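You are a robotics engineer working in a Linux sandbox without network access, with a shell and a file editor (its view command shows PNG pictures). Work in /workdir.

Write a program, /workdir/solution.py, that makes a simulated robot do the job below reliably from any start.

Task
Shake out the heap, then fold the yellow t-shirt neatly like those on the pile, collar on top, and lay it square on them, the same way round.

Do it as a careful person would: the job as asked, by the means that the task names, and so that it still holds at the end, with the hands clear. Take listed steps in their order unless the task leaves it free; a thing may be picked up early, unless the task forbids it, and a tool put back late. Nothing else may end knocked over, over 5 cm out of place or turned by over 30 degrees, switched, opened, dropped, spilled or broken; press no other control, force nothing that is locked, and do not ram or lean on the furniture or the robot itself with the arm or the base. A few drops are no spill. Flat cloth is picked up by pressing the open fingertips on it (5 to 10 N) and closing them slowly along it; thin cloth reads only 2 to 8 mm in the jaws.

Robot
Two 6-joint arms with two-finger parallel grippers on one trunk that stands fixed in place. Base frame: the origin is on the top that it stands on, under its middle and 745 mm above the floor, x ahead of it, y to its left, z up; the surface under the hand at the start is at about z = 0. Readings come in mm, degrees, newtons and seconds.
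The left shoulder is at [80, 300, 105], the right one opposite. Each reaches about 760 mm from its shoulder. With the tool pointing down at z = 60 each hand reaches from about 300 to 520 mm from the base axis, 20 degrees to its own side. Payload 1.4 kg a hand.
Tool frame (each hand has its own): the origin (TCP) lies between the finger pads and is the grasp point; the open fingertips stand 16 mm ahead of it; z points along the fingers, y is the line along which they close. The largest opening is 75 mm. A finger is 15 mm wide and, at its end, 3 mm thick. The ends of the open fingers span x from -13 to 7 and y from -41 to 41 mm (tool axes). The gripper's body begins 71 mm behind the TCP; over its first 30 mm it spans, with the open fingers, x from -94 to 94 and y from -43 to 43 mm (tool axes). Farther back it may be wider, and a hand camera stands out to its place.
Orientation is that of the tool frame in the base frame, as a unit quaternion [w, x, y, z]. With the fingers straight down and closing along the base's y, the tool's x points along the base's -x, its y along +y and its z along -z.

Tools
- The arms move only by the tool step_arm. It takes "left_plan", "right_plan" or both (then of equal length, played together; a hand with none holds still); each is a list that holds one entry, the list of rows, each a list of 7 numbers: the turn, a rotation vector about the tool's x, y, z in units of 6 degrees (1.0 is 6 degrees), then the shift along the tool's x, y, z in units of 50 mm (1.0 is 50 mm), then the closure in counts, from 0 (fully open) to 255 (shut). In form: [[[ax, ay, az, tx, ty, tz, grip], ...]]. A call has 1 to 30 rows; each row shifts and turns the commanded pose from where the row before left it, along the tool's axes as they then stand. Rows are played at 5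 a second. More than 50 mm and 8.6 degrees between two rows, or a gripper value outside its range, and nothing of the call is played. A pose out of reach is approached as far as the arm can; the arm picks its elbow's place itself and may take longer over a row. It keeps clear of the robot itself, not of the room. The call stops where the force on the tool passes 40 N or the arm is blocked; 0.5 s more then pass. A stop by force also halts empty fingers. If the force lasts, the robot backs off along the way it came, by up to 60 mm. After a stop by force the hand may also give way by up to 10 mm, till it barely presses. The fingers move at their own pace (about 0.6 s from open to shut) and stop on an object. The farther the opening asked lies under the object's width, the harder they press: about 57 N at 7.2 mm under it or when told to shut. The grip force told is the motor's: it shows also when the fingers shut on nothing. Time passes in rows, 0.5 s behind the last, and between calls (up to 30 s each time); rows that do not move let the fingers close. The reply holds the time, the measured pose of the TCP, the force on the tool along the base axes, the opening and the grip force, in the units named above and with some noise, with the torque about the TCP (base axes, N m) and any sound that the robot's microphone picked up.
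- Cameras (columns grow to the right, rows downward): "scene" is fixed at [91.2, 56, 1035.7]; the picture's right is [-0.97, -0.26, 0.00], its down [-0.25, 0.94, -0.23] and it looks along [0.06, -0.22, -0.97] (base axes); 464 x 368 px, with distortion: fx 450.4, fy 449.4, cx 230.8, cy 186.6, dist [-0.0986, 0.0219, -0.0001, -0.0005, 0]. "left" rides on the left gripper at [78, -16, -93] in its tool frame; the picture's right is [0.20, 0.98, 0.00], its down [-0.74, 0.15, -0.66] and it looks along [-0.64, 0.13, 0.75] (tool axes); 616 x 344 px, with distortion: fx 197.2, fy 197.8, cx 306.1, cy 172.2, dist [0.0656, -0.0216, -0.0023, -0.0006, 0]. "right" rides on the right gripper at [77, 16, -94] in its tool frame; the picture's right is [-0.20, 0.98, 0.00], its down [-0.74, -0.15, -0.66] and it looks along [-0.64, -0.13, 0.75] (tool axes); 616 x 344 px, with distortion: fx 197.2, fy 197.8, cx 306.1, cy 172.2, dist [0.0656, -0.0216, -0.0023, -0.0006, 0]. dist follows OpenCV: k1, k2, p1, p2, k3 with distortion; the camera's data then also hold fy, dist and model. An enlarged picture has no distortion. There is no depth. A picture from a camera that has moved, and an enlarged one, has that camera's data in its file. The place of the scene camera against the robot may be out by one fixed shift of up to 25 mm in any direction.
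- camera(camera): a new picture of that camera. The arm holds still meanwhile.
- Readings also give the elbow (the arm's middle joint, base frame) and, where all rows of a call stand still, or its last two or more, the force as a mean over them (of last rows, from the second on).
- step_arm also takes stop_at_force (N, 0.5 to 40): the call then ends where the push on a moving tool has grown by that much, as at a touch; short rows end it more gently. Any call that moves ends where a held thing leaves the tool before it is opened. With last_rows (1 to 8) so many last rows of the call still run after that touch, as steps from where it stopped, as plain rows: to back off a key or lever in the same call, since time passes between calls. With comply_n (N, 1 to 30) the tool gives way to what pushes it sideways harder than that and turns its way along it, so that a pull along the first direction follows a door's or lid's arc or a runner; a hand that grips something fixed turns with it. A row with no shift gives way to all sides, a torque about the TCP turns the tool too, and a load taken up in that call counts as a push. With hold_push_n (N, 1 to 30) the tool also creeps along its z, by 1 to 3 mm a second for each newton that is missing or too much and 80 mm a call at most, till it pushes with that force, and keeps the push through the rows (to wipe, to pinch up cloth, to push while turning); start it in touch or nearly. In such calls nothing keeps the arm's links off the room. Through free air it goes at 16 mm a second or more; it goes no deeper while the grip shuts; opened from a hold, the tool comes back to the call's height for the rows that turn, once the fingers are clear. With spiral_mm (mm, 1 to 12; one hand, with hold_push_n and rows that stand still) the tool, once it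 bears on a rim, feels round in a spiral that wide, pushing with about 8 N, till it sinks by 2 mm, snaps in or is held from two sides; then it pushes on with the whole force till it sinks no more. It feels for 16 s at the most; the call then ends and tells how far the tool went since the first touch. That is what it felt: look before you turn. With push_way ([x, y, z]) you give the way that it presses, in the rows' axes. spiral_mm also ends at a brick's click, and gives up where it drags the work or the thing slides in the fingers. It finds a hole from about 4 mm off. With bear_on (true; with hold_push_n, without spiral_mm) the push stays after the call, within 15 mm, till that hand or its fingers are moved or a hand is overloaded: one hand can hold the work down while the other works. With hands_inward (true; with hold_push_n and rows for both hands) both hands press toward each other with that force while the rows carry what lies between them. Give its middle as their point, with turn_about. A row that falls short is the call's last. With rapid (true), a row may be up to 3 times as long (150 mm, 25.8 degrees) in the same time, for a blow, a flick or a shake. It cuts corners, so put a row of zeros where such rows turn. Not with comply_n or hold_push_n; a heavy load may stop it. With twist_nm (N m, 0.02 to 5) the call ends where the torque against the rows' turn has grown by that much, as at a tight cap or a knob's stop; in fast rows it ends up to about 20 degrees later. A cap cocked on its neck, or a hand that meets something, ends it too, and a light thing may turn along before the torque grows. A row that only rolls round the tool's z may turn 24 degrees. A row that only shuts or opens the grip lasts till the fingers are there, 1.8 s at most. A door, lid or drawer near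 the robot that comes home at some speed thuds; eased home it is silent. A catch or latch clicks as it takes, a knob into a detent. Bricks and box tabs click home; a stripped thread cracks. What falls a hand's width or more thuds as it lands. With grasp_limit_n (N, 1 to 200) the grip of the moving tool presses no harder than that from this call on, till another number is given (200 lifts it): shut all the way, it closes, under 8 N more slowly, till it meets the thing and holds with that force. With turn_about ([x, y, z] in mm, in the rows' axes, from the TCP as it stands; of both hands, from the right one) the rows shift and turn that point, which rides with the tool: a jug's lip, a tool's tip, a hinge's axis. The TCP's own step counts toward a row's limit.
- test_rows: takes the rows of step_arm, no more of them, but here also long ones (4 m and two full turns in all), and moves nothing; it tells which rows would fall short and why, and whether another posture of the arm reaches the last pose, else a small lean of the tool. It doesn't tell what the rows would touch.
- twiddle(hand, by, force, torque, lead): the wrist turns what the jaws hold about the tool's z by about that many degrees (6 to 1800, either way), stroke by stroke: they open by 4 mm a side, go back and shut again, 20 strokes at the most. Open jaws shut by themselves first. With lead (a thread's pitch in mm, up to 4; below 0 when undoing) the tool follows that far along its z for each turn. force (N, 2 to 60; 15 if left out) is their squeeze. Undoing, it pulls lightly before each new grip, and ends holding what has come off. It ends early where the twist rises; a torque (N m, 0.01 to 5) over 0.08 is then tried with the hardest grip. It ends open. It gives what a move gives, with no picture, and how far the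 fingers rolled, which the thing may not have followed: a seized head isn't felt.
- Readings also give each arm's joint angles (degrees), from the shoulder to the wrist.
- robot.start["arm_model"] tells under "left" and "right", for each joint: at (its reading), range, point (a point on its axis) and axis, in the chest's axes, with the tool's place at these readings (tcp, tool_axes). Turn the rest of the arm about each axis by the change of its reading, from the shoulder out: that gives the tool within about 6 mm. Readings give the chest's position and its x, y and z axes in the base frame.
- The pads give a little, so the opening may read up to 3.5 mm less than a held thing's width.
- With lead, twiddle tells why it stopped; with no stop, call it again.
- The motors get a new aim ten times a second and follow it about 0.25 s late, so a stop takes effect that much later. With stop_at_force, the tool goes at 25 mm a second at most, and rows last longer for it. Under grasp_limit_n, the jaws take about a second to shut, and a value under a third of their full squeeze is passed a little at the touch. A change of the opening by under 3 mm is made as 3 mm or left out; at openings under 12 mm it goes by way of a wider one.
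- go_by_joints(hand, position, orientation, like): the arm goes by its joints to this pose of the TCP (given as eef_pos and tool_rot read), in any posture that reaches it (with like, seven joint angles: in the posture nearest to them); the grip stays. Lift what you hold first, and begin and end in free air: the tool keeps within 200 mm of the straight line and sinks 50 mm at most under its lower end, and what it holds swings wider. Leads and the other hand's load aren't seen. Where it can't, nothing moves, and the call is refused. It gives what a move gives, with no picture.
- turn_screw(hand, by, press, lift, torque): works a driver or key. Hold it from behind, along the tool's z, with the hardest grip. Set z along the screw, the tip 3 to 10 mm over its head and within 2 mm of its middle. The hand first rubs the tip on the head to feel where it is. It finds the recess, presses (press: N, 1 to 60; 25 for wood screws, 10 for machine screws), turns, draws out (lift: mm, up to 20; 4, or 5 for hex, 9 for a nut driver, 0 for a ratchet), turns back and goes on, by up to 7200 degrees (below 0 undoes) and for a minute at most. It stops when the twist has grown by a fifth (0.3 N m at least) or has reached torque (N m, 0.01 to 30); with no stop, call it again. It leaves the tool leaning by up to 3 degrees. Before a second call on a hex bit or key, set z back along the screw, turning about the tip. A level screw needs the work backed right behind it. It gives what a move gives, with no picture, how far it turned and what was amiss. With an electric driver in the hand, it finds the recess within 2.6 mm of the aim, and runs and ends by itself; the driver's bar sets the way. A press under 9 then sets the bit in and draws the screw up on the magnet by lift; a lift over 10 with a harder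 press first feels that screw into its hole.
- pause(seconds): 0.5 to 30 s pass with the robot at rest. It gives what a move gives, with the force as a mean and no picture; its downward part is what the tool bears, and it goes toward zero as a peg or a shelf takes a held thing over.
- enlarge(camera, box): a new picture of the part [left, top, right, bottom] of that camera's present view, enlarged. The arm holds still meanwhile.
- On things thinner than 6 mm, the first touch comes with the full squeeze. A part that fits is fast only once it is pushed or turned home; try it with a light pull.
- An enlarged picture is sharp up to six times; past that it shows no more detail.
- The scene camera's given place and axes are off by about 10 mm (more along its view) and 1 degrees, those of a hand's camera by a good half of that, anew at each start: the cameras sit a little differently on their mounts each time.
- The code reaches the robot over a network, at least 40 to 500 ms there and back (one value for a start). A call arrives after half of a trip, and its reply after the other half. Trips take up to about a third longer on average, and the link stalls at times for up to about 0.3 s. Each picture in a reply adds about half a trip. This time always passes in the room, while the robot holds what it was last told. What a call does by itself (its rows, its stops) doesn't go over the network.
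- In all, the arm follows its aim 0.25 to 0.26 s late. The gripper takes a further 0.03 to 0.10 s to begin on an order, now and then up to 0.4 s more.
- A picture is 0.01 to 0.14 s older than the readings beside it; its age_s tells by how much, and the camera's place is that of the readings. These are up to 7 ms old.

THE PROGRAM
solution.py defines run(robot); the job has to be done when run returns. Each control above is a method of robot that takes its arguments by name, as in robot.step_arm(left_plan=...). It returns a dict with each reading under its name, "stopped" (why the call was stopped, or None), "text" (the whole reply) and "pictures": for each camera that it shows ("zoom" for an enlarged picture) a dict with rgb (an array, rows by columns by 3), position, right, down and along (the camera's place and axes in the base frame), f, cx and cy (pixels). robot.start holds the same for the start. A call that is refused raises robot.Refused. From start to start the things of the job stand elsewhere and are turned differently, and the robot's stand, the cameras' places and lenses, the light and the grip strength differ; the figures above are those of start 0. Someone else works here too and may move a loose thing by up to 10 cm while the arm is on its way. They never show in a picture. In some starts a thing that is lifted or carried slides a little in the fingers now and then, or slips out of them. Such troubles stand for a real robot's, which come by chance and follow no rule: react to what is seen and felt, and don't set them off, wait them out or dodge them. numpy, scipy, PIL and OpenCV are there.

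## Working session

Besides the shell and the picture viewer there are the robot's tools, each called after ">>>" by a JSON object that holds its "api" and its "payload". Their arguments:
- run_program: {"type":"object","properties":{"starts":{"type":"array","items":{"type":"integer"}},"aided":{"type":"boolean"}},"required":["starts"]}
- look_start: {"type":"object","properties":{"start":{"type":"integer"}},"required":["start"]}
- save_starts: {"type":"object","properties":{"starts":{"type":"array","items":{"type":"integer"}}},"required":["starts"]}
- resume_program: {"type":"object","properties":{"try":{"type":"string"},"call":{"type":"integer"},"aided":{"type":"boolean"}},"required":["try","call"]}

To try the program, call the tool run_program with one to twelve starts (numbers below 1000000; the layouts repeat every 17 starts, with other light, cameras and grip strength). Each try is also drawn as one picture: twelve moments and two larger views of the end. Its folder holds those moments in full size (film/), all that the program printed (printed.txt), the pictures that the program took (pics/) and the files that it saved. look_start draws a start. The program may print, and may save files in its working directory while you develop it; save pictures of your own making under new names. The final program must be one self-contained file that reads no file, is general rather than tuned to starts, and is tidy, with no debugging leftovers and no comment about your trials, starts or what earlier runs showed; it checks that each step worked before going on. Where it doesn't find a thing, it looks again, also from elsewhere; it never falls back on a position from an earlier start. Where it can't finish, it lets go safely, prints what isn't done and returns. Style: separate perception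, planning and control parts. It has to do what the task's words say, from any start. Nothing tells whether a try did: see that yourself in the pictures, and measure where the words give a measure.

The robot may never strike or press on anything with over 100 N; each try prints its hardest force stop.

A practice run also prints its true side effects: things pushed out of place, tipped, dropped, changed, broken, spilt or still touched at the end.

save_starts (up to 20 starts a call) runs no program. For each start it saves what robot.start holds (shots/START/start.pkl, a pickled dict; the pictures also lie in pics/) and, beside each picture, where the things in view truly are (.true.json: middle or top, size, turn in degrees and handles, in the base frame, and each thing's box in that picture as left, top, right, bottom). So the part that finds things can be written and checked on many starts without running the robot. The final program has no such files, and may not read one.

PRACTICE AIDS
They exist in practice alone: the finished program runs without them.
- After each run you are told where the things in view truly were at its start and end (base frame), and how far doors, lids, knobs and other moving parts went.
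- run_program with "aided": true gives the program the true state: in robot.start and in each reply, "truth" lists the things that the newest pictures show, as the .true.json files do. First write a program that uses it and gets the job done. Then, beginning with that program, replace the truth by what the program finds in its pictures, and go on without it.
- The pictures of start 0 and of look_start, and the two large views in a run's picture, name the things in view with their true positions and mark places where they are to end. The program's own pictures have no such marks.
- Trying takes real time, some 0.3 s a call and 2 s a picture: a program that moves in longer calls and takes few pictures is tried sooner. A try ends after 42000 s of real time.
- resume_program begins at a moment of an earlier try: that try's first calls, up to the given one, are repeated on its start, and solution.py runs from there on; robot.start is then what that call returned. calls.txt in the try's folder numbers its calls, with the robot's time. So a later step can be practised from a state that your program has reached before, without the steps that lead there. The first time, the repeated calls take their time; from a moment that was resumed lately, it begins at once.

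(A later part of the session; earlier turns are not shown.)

View /workdir/tmp/a.png

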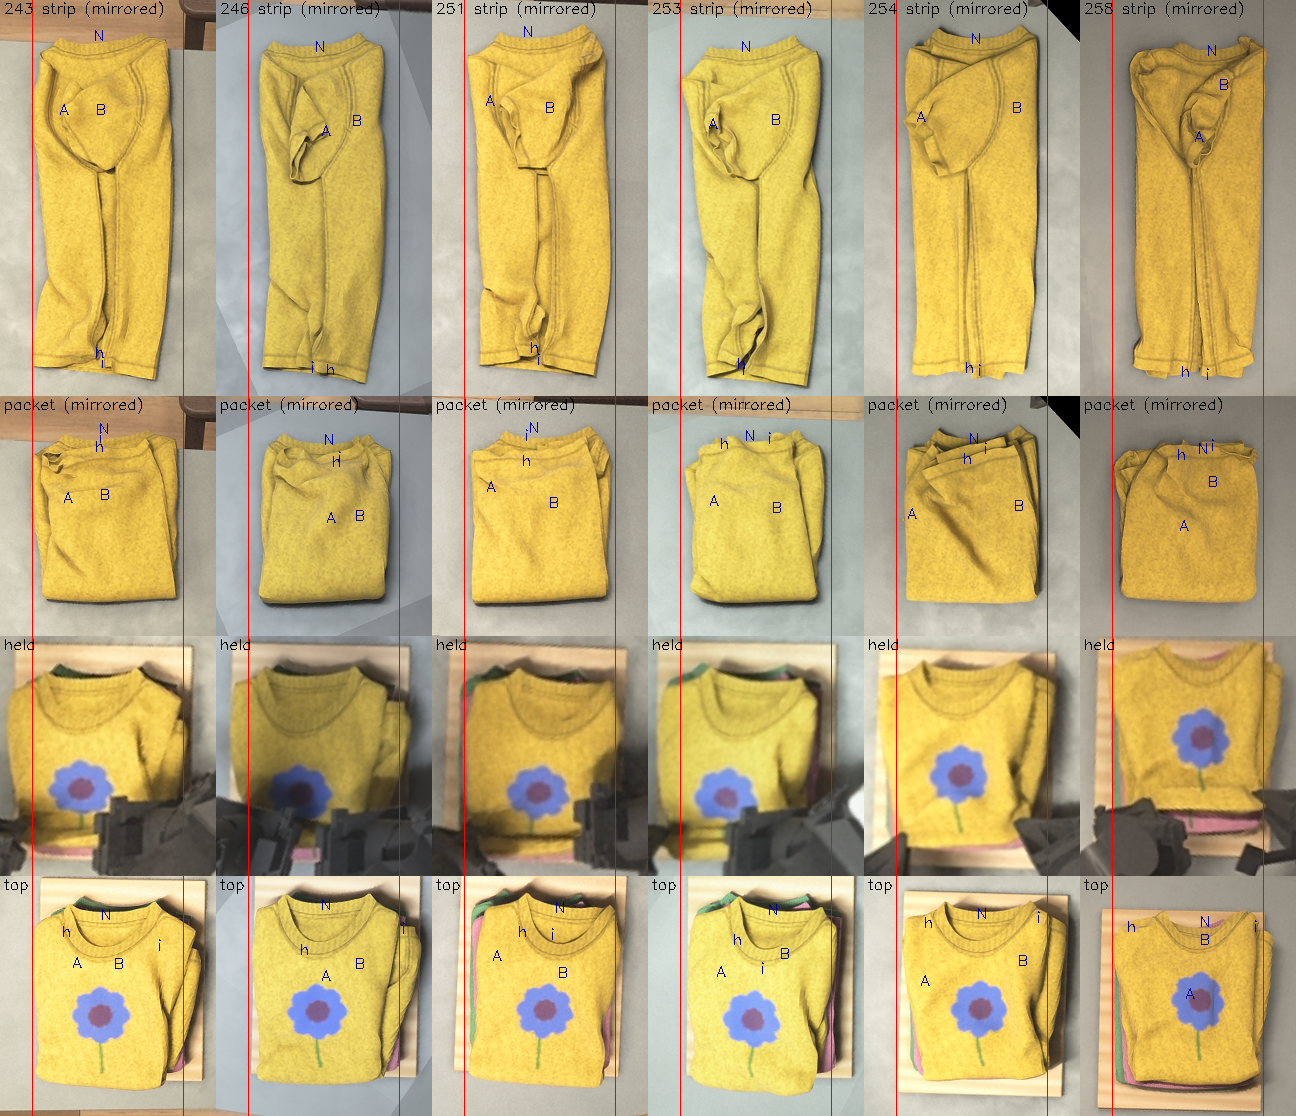

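```bash
cd /workdir/tmp; python p7.py 044,045; cat q1.py | head -60
```

```text
044 221 R fold  11 collar   1 right  15 left  -3 size [241. 201.]
044 222 R fold  14 collar  16 right  20 left  -4 size [259. 206.]
044 223 R fold  16 collar -20 right   3 left  -4 size [225. 188.]
044 226 R fold  10 collar  -3 right  25 left   3 size [236. 217.]
044 229 R fold  -2 collar -17 right  -8 left   5 size [210. 186.]
044 232 R fold   2 collar  -2 right  23 left   2 size [229. 214.]
044 224 L fold   3 collar  -7 right  -5 left  12 size [226. 196.]
044 225 L fold   1 collar  -9 right   0 left  21 size [220. 211.]
044 227 L fold   3 collar  -4 right  -8 left  16 size [228. 197.]
044 228 L fold   5 collar  -6 right  -5 left  22 size [228. 206.]
044 230 L fold   4 collar -13 right -17 left  -0 size [220. 172.]
044 231 L fold  -0 collar  -5 right  12 left   8 size [224. 209.]
045 233 R fold   7 collar  12 right  36 left  -4 size [247. 221.]
045 234 R fold   3 collar   8 right  -8 left   7 size [240. 188.]
045 236 R fold  10 collar -11 right  18 left -15 size [227. 193.]
045 238 R fold  15 collar  12 right  34 left   1 size [256. 224.]
045 239 R fold  -2 collar  -0 right  16 left   2 size [226. 208.]
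045 240 R fold   3 collar   8 right  18 left  -7 size [240. 200.]
045 235 L fold -10 collar  -5 right   6 left  16 size [215. 211.]
045 237 L fold  -4 collar  -3 right  -0 left   5 size [222. 194.]
045 241 L fold   7 collar -11 right   4 left -10 size [225. 183.]
045 242 L fold  -7 collar   7 right   9 left   5 size [229. 203.]
045 244 L fold  -1 collar  -4 right  15 left  15 size [224. 219.]
045 245 L fold  -7 collar   7 right  11 left  -5 size [229. 195.]
# q1.py RUN starts(s or s:k for the k-th top) : strip, packet (mirrored), held, top; collar up
from lm import *
sc=float(sys.argv[3]) if len(sys.argv)>3 else 1.1; rows=[]
def cut(d,f,F,mirror,label,pts=(),u0=170):
    t=load(d+'/'+f); U,W=np.meshgrid(np.arange(470,u0,-1/sc),np.arange(135,-135,-1/sc)*(-1 if mirror else 1),indexing='ij')
    P=(F.place(np.stack([U,W],-1))-MAP_ORIGIN).astype(np.float32); im=cv2.remap(t.rgb[...,::-1].copy(),P[...,1],P[...,0],cv2.INTER_CUBIC)
    px=lambda q:(int((135-q[1]*(-1 if mirror else 1))*sc),int((470-q[0])*sc))
    for v in (94.5,-94.5): cv2.line(im,px((470,v)),px((u0,v)),(0,0,255),1)
    for q,n in zip(pts,'hiABN'): cv2.putText(im,n,tuple(np.add(px(F.local(np.array(q[:2]))),(-4,4)).tolist()),0,.5,(160,0,0),1)
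    cv2.putText(im,label,(3,13),0,.5,(0,0,0),1); return im
def frame_of(line,shape):
    a,b=shape-shape.mean(0),line-line.mean(0); ang=np.degrees(np.arctan2((a[:,0]*b[:,1]-a[:,1]*b[:,0]).sum(),(a*b).sum())); return Frame(line.mean(0),ang,shape.mean(0))
for s in sys.argv[2].split(','):
    s,k=(s+':0').split(':')[:2]; run=sys.argv[1]
    if '/' in s: run,s=s.split('/')
    d=f'/workdir/runs/{run}_start{s}'; M=stream(d+'/maps.pkl'); M=M[:[i for i,m in enumerate(M) if m[0][8:-4]=='top'][int(k)]+1]; last=lambda *n:[m for m in M if m[0][8:-4] in n][-1]
    Y=lambda m:(lambda y:y['own_corners']+[y['neck']])([t for t in m[3] if 'yellow' in t['name']][0]) if m[3] else ()
    h,tp,st=last('half'),last('top'),last('side','tuck'); c=Cloth([load(d+'/'+h[0])])
    Fh=max((match(c,FOLDED,Frame(c.centre,a,FOLDED_MIDDLE),20,20) for a in (0,-90)),key=lambda r:r[1]*(abs(wrap(r[0].heading+(90 if side_of(int(s))>0 else 0)))<30))[0]; Fp=frame_of(tp[2][1],PILED)
    rows.append(np.vstack([cut(d,st[0],Fh,True,s+' strip (mirrored)',Y(st),-25),cut(d,h[0],Fh,True,'packet (mirrored)',Y(h)),cut(d,last('p5')[0],Fp,False,'held'),cut(d,tp[0],Fp,False,'top',Y(tp))]))
cv2.imwrite('a.png',np.hstack(rows))
```

View /workdir/tmp/a.png

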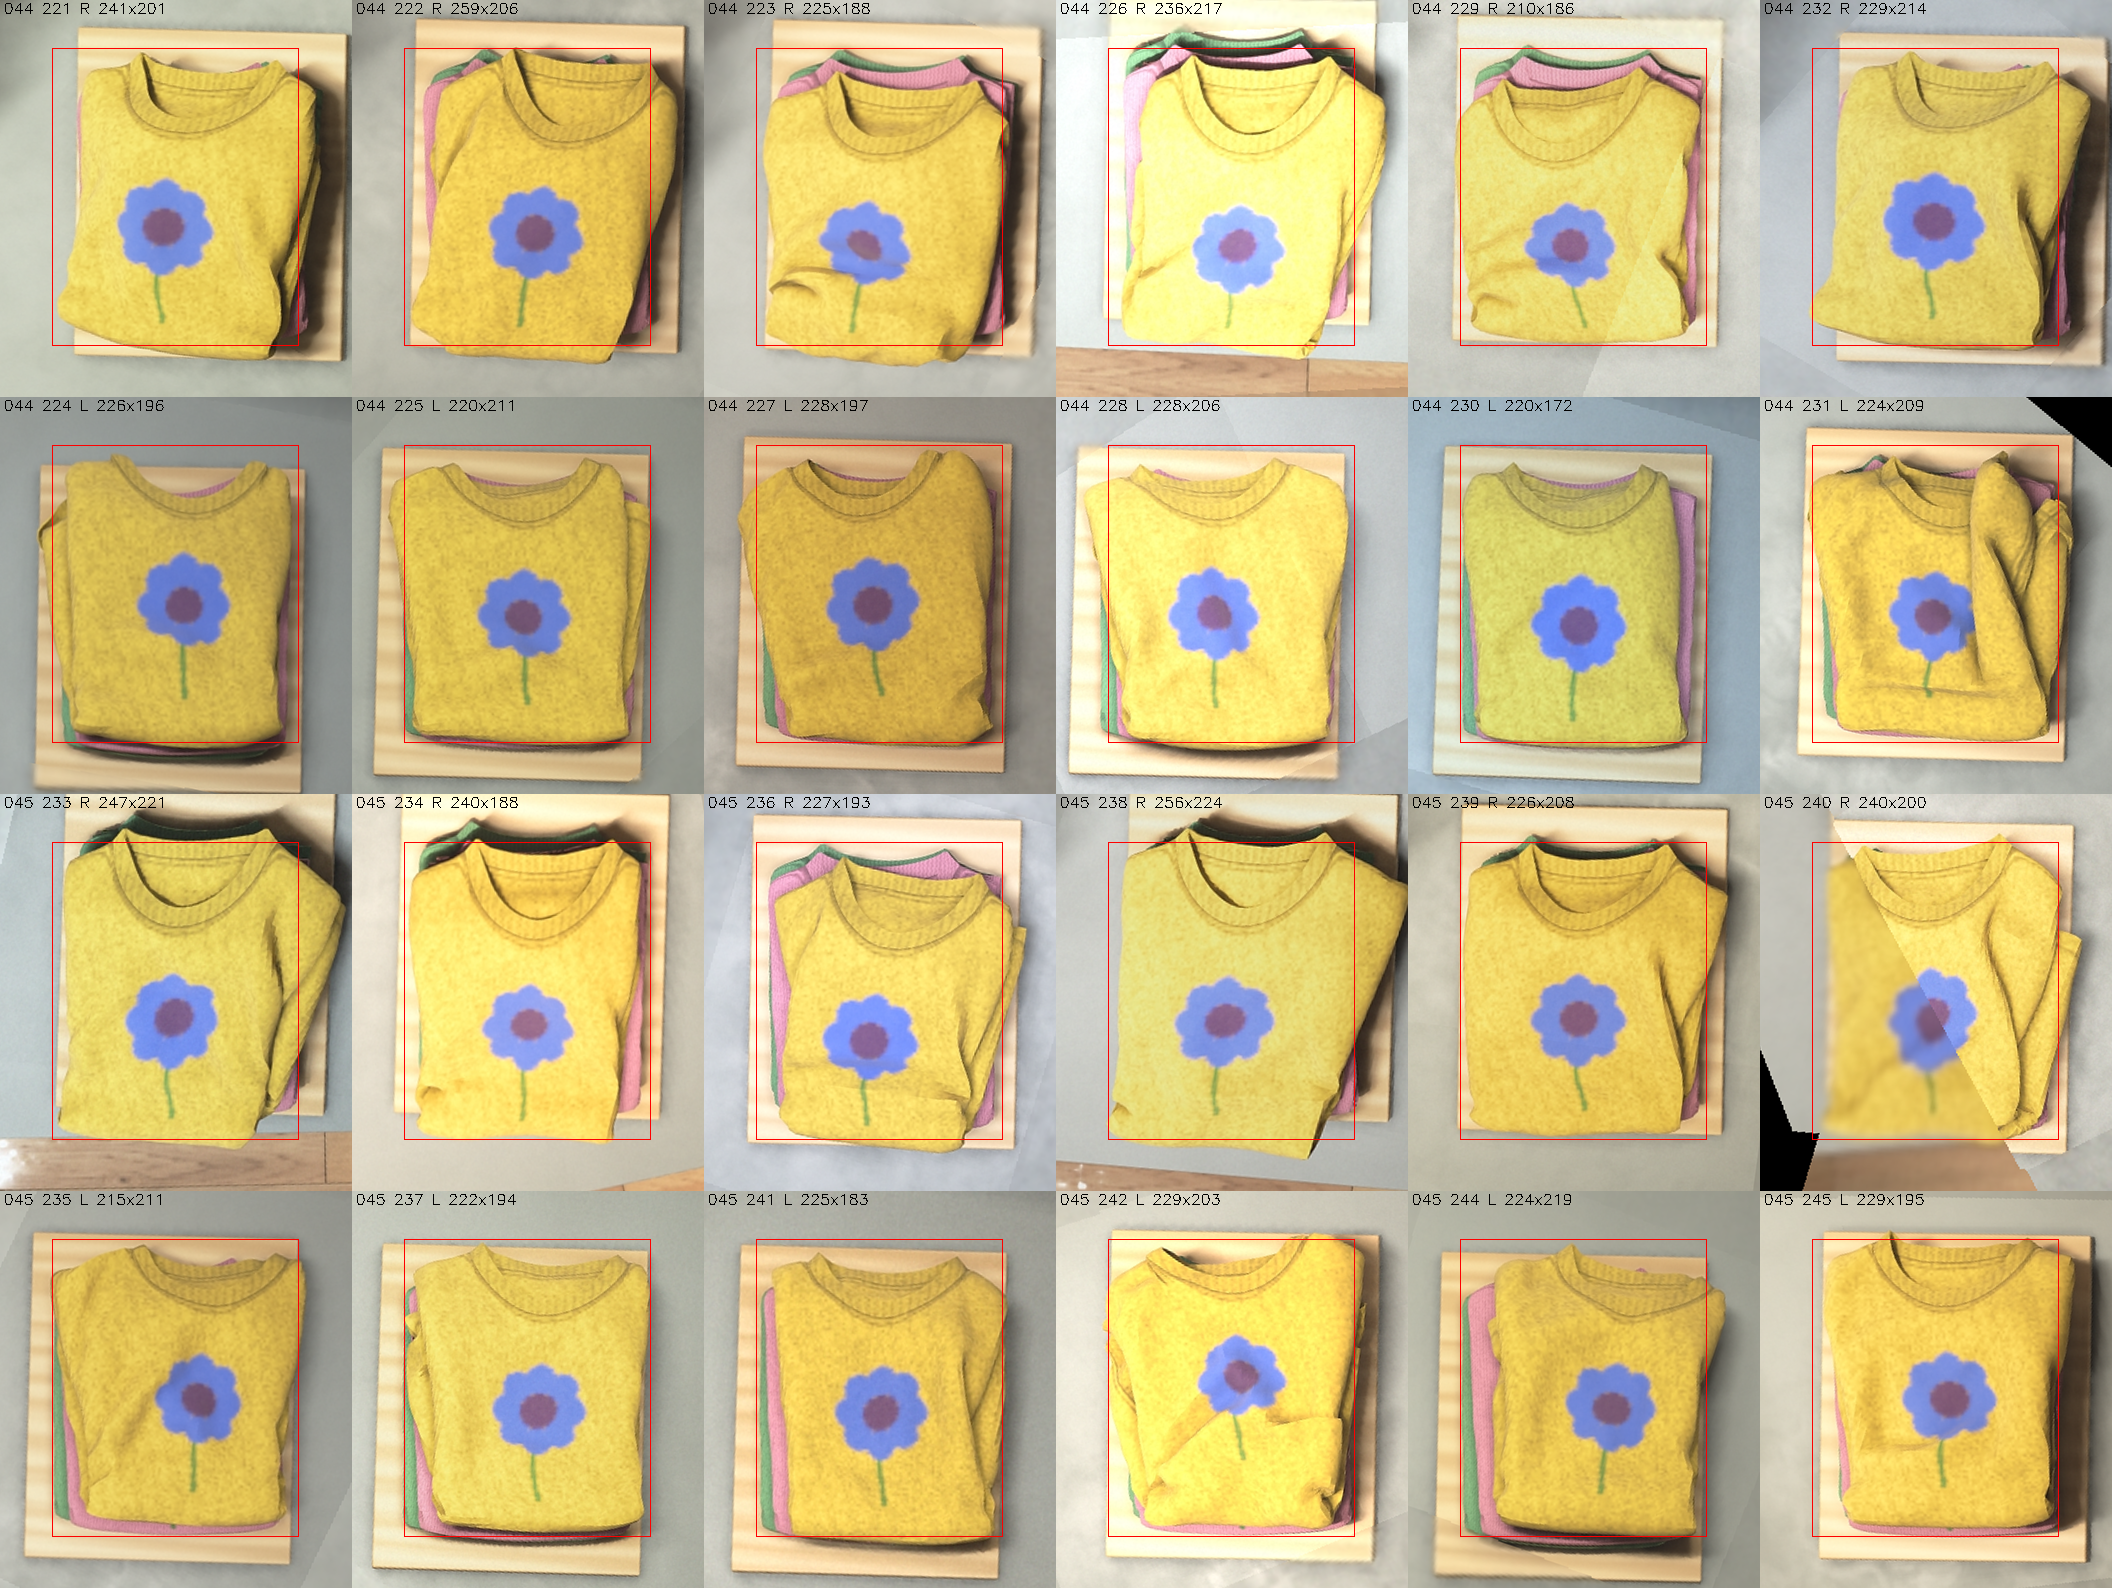

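```bash
cd /workdir/src; cat a_head.py j_job.py
```

```text
"""Shake out a heaped t-shirt, fold it, and lay it on the pile of folded shirts.

Lengths are in mm and angles in degrees, in the robot's base frame.
"""
import contextlib
import itertools
import re
from typing import NamedTuple

import cv2
import numpy as np
from scipy import ndimage
from scipy.optimize import least_squares
from scipy.spatial.distance import cdist
from scipy.spatial.transform import Rotation

SIDE = {"left": 1.0, "right": -1.0}
OTHER = {"left": "right", "right": "left"}
V = {}  # DEV


class Setback(Exception):
    """A step did not have the effect that it should have had."""


class NoWay(Setback):
    """A step was not begun, because the arms cannot make it."""


class Missed(Setback):
    """The fingers came up empty, and the cloth lies as before."""


class Slipped(Setback):
    """Cloth has left the fingers that held it."""


class Untidy(Setback):
    """The cloth has not taken the shape that a fold should give it."""


class Bumped(Setback):
    """A move was stopped by force."""


def unit(v):
    v = np.asarray(v, float)
    return v / max(np.linalg.norm(v), 1e-9)


def direction(angle):
    return np.array([np.cos(np.radians(angle)), np.sin(np.radians(angle))])


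def bearing(v):
    return float(np.degrees(np.arctan2(v[1], v[0])))


def wrap(angle, period=360.0):
    return (angle + period / 2) % period - period / 2


def turned(points, angle):
    c, s = direction(angle)
    return np.asarray(points, float) @ np.array([[c, s], [-s, c]])
from h_moves import *
# =============================================================================
# The job
# =============================================================================

PACKET_TOP = PILE_TOP + 28.0
SURVEY_FIT, FLAT_FIT, FOLDED_FIT = 0.8, 0.62, 0.45
EDGE_TOLERANCE, SIZE_TOLERANCE, ATTEMPTS = 33.0, 38.0, 2


class Job:
    def __init__(self, robot):
        self.station = Station(robot)
        self.handler = Handler(self.station)
        self.arms, self.cell = self.station.arms, self.station.cell
        self.cloth = self.shape = self.frame = self.fit = None
        self.pile_hand = self.home = self.pile = None
        self.top, self.surveys, self.first_side = (pink, PILE_TOP), [9, 7], 0.0

    def prepare(self):
        self.pile_hand, glimpsed = self.station.spot_pile()
        self.cell.open_side = SIDE[self.pile_hand]
        area, centre = patch_in(self.station.view_from_above(self.pile_hand, glimpsed), *self.top)
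        place = centre if area else glimpsed
        self.station.robot.note('pile at', glimpsed, area, centre)  # DEV
        self.station.calibrate(place)
        self.pile = self.find_pile(place)

    def locate(self, shape, guess, shift=80, turn=25):
        """Looks at the shirt, which should have this shape, and tells how well it has."""
        self.cloth, self.shape = self.station.look(15.0 if shape is FOLDED else 4.0), shape
        self.frame, self.fit = match(self.cloth, shape, guess, shift, turn)
        self.station.robot.show(None, self.cloth.rgb, [], [self.cloth.outline, self.frame.place(shape)])  # DEV
        self.station.robot.note('located', self.station.robot.name, self.frame.origin, round(self.frame.heading, 1), round(self.fit, 2), self.cloth.area)  # DEV
        return self.fit

    def stage(self, number, name):  # DEV
        self.station.robot.stage, self.station.robot.name, self.station.robot.probing = number, name, bool(number)  # DEV
# DEV
    @staticmethod
    def check(fine, trouble):
        if not fine:
            raise Untidy(trouble)

    def insist(self, step, *arguments):
        """Takes a step; where the fingers miss the cloth, looks again and repeats it."""
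        for _ in range(3):
            try:
                return step(*arguments)
            except Missed as trouble:
                self.station.robot.note('Missed', trouble)  # DEV
                if self.frame:
                    self.locate(self.shape, self.frame, 110, 15)
        return step(*arguments)

    def turns_over(self):
        """Whether the shirt has to be spread face up: the hands cannot turn it right round later, to face like the pile."""
        return abs(self.pile.heading) < 90

    def hang_by_tips(self, skirt, askew):
        self.cloth, self.frame = self.station.look(), None
        self.station.robot.show('heap', self.cloth.rgb, [grip.point for grip in tip_grips(self.cloth, skirt, askew)[0].values()])  # DEV
        self.handler.shake_out(tip_grips(self.cloth, skirt, askew), self.cloth, BY_CUFFS)
        return self.locate(pattern(end=295), Frame([480, 45 * self.cell.open_side], 180))

    def hang_by_hem(self):
        """A shirt that is to be folded where it lands is drawn as near as can be, so that its collar stays on the table."""
        lay = BY_HEM._replace(x=BY_HEM.x + 15 * self.turns_over())
        self.handler.shake_out([hem_grips(self.cloth, self.frame, slack) for slack in ((9, -27), (54, -63))], self.cloth, lay)
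        return self.locate(pattern(), Frame([lay.x - 20, 0], lay.slant * self.cell.open_side))

    def hang_by_flank(self):
        side, hands = self.cell.open_side, (self.pile_hand, OTHER[self.pile_hand])
        self.handler.shake_out([dict(zip(hands, flank_grips(self.cloth, self.frame, side)))], self.cloth, BY_FLANK)
        self.locate(SKIRT, Frame([340, 120 * side], -90 * side))

    def survey(self):
        if self.surveys and match(self.cloth, SKIRT, self.frame, 0, 0)[1] > SURVEY_FIT:
            self.station.survey(self.cloth, self.frame, self.surveys.pop(0))
            self.locate(self.shape, self.frame, 30, 5)

    def spread_out(self):
        """Shakes the shirt out by its tips until its hem shows, and then by the hem until all of it lies flat and smooth."""
        askew = False
        for number in range(10):
            if number >= V.get('hangs', 10): break  # DEV
            skirt = self.frame and find_skirt(self.cloth, self.frame)
            try:
                if skirt:
                    self.shape, self.frame = SKIRT, skirt
                    self.survey()
                    self.stage('1', 'hem')  # DEV
                    with contextlib.suppress(NoWay, Missed):
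                        if self.insist(self.hang_by_hem) < FLAT_FIT or abs(self.frame.heading) > 12:
                            continue
                        skirt = self.frame
                        if (self.cloth.flower is not None) != self.turns_over():
                            self.stage('', 'flank')  # DEV
                            self.insist(self.hang_by_flank)
                            continue
                        if V.pop('creased', 0): self.stage('', 'cuff'); self.insist(self.hang_by_tips, skirt, askew); continue  # DEV
                        if number > 4 or not is_creased(self.cloth, self.frame):
                            return self.survey()
                self.stage('', 'cuff')  # DEV
                self.insist(self.hang_by_tips, skirt, askew)
                askew = True
            except Slipped:
                self.station.robot.note('Slipped')  # DEV
                self.frame, askew = None, False
        raise Setback("the shirt does not come to lie flat")

    def hang_by_side(self, folded):
        """Lays the shirt out face down, hanging from the line of its first fold, or from that fold if it is there."""
        side, hands = self.cell.open_side, (self.pile_hand, OTHER[self.pile_hand])
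        if folded:
            self.handler.shake_out([fold_edge_grips(self.cloth, self.frame, -side, slack) for slack in (18, 36)], self.cloth, BY_FOLD)
        else:
            self.handler.shake_out([dict(zip(hands, fold_line_grips(self.cloth, self.frame, side, inset)))
                                    for inset in (15, 24, 35, 50)], self.cloth, BY_FOLD_LINE)
        return self.locate(without_corner(pattern([-side]), side), Frame([316, 192 * side], (BY_FOLD.slant - 90) * side))

    def turn_over(self):
        self.stage('2', 'sidehang')  # DEV
        for number in range(4):
            self.check(self.insist(self.hang_by_side, number > 0) > FOLDED_FIT, "the shirt did not land flat when it was turned over")
            self.stage(f'2{"abcd"[number]}', 'rehang')  # DEV
            if number < V.get('rehang', 0): continue  # DEV
            if lies_spread(self.cloth, self.frame, self.cell.open_side) and 292 < self.frame.place([CROSS_FOLD, 0])[0] < 336:
                return

    def fold_side(self, side, shape):
        """Folds in what sticks out on one side, with both hands at once if they can, and looks for the shape that gives."""
        moves = side_fold(self.cloth, self.frame, side, self.first_side)
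        if not moves:
            return
        try:
            self.handler.carry([moves], self.cloth, 40.0, gently=True)
        except NoWay:
            self.station.robot.note('one by one')  # DEV
            for move in moves:
                self.handler.carry([[move]], self.cloth, 40.0, gently=True)
        self.locate(shape, self.frame, 20, 5)

    def fold_sides(self):
        """Folds both sides over the back; a shirt that lies face up is turned over with the first of them."""
        side = self.first_side = self.cell.open_side * (1 if self.cloth.flower is None else -1)
        if self.cloth.flower is None:
            self.stage('2', 'side')  # DEV
            self.insist(self.fold_side, side, without_fold(side))
        else:
            self.turn_over()
        self.stage('3', 'side')  # DEV
        self.insist(self.fold_side, -side, STRIP)
        self.stage('', 'tuck')  # DEV
        for loose in (side, -side):
            with contextlib.suppress(NoWay, Missed):
                self.insist(self.fold_side, loose, STRIP)
        self.check(self.fit > FOLDED_FIT, "the sides are not folded in straight")

    def fold_across(self):
        self.handler.carry(cross_folds(self.cloth, self.frame, self.first_side), self.cloth)
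        self.check(self.locate(FOLDED, self.frame, 40, 10) > FOLDED_FIT, "the hem did not come to lie on the shoulders")
        self.station.robot.note('packet', np.ptp(self.frame.local(self.cloth.outline), axis=0))  # DEV

    def see_top(self, place):
        colour, z = self.top
        return self.station.look_at_pile(self.pile_hand, place, colour, z - 6)

    def find_pile(self, place):
        """The frame of the pile that stands near a place."""
        for _ in range(3):
            top = self.see_top(place)
            if np.linalg.norm(top.centre - place) < 30:
                break
            place = top.centre
        pile, fit = folded_frame(top, self.pile)
        self.station.robot.show('pile', top.rgb, [top.flower], [top.outline, pile.place(PILED)])  # DEV
        self.station.robot.note('pile', pile.place(FOLDED_MIDDLE), round(pile.heading, 1), round(fit, 2), top.area, pile.local(top.flower), self.station.robot.things())  # DEV
        return pile

    def way_onto(self, pile):
        """Moves by which the hands can lay the shirt on a pile that stands there, or None."""
        self.cell.pile = pile
        options = (stacking(self.cloth, self.frame, self.first_side, pile, hold) for hold in HOLDS)
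        options = (stacking(self.cloth, self.frame, self.first_side, pile, hold) for hold in HOLDS if hold not in V.get('skip', ()))  # DEV
        return next((moves for moves in options if any(carries(self.cell, self.arms.now, moves, 45.0))), None)

    def off_home(self):
        """How far the pile stands from where it belongs."""
        return np.linalg.norm(self.pile.place(FOLDED_MIDDLE) - self.home.place(FOLDED_MIDDLE)) if self.home else 0.0

    def slide_pile(self, goal):
        self.cell.pile = None
        path, self.pile = dragging(self.cell, self.pile_hand, self.pile, goal), goal
        self.pile = self.find_pile(self.handler.drag(self.pile_hand, path))

    def fetch_pile(self):
        """Slides the pile to where both hands reach it."""
        self.pile = self.find_pile(self.pile.place(FOLDED_MIDDLE))
        self.home = self.home or self.pile
        for goal in itertools.islice(filter(self.way_onto, pile_places(self.cloth, self.frame, self.first_side, self.pile)), 3):
            self.station.robot.note('goal', goal.place(FOLDED_MIDDLE), goal.heading)  # DEV
            self.slide_pile(goal)
            if self.way_onto(self.pile):
                return
        raise NoWay("there is no place where both hands reach the pile")

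    def lay_on(self):
        self.check(self.fit > FOLDED_FIT, "the folded shirt has come apart")
        moves = self.way_onto(self.pile)
        if not moves:
            raise NoWay("the hands cannot take the shirt to the pile")
        self.handler.carry([moves], self.cloth)
        self.top = (yellow, PACKET_TOP)

    def inspect(self):
        """Whether the shirt lies face up and square on the pile."""
        top = self.see_top(self.pile.place(FOLDED_MIDDLE))
        self.station.robot.show('top', top.rgb, [], [top.outline, self.pile.place(PILED)])  # DEV
        self.station.robot.note('margins', margins(top, self.pile), top.flower is not None and self.pile.local(top.flower), self.station.robot.things())  # DEV
        self.station.robot.close_ups(self)  # DEV
        beyond = margins(top, self.pile)
        return top.flower is not None and abs(beyond).max() < EDGE_TOLERANCE and abs(beyond[:2] + beyond[2:]).max() < SIZE_TOLERANCE

    def return_pile(self):
        """Pushes the board back to its place stroke by stroke, and looks after each where the top shirt has got to."""
        self.cell.pile = None
        outline = self.pile.local(self.see_top(self.pile.place(FOLDED_MIDDLE)).outline[::8])
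        for _ in range(9):
            if self.off_home() < 22:
                break
            strokes = push_strokes(self.pile, waypoint(self.pile, self.home))
            try:
                self.pile = guess = self.handler.push(pushes(self.cell, (self.pile_hand, OTHER[self.pile_hand]), strokes))
            except NoWay:
                self.station.robot.trace()  # DEV
                break
            top = self.see_top(guess.place(FOLDED_MIDDLE))
            seen, fit = match(top, outline, Frame(top.centre, guess.heading, outline.mean(0)), 20, 30)
            if fit > FLAT_FIT or np.linalg.norm(top.centre - guess.place(outline.mean(0))) > 90:
                self.pile = seen
            self.station.robot.show('back', top.rgb, [], [top.outline, self.pile.place(outline)])  # DEV
            self.station.robot.note('back', guess.place(FOLDED_MIDDLE), round(guess.heading), '->', self.pile.place(FOLDED_MIDDLE), round(self.pile.heading), round(fit, 2), self.station.robot.things())  # DEV
        self.station.robot.close_ups(self, 'home')  # DEV
        if self.off_home() > 40 or abs(wrap(self.pile.heading - self.home.heading)) > 25:
            raise Setback("the pile is not quite back in its place")

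    def attempt(self):
        self.spread_out()
        self.fold_sides()
        self.stage('4', 'half')  # DEV
        self.insist(self.fold_across)
        self.fetch_pile()
        self.stage('5', 'half')  # DEV
        self.insist(self.lay_on)
        self.check(self.inspect(), "the shirt does not lie square on the pile")

    def clear_pile(self):
        """Draws the yellow shirt off the pile."""
        self.cell.pile, self.top, place = self.pile, (yellow, PILE_TOP), self.pile.place(FOLDED_MIDDLE)
        for _ in range(6):
            cloth = self.see_top(place)
            self.station.robot.show('clear', cloth.rgb, [], [cloth.outline, self.pile.place(PILED)])  # DEV
            options = clearing(cloth, self.pile, self.cell.open_side)
            if not options:
                break
            with contextlib.suppress(Missed):
                self.handler.carry(options, cloth)
        self.top = (pink, PILE_TOP)
        self.pile = self.find_pile(place)

    def start_over(self):
        """Leaves the shirt on the table, and the pile out of the way."""
        self.handler.put_down()
        self.frame = None
        self.stage('', 'over')  # DEV
        if self.off_home() > 40:
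            self.clear_pile()
            self.slide_pile(self.home)
        self.cell.pile = None

    def do(self):
        self.prepare()
        for attempts_left in reversed(range(ATTEMPTS)):
            try:
                return self.attempt()
            except Setback as trouble:
                self.station.robot.note('Setback', trouble)  # DEV
                self.station.robot.trace()  # DEV
                if V.get('once'): raise  # DEV
                if not attempts_left:
                    raise
                print(f"Starting over: {trouble}.")
            self.start_over()

    def tidy_up(self):
        self.handler.put_down()
        if V.get('stay'): return  # DEV
        if self.off_home() > 22:
            self.return_pile()


def run(robot):
    job, troubles = Job(robot), []
    robot.job(job)  # DEV
    for part in (job.do, job.tidy_up, job.station.withdraw):
        try:
            part()
        except (Setback, robot.Refused) as trouble:
            robot.trace()  # DEV
            troubles.append(str(trouble))
    print(f"Not done: {'; '.join(troubles)}." if troubles else "The shirt lies folded on the pile.")
```

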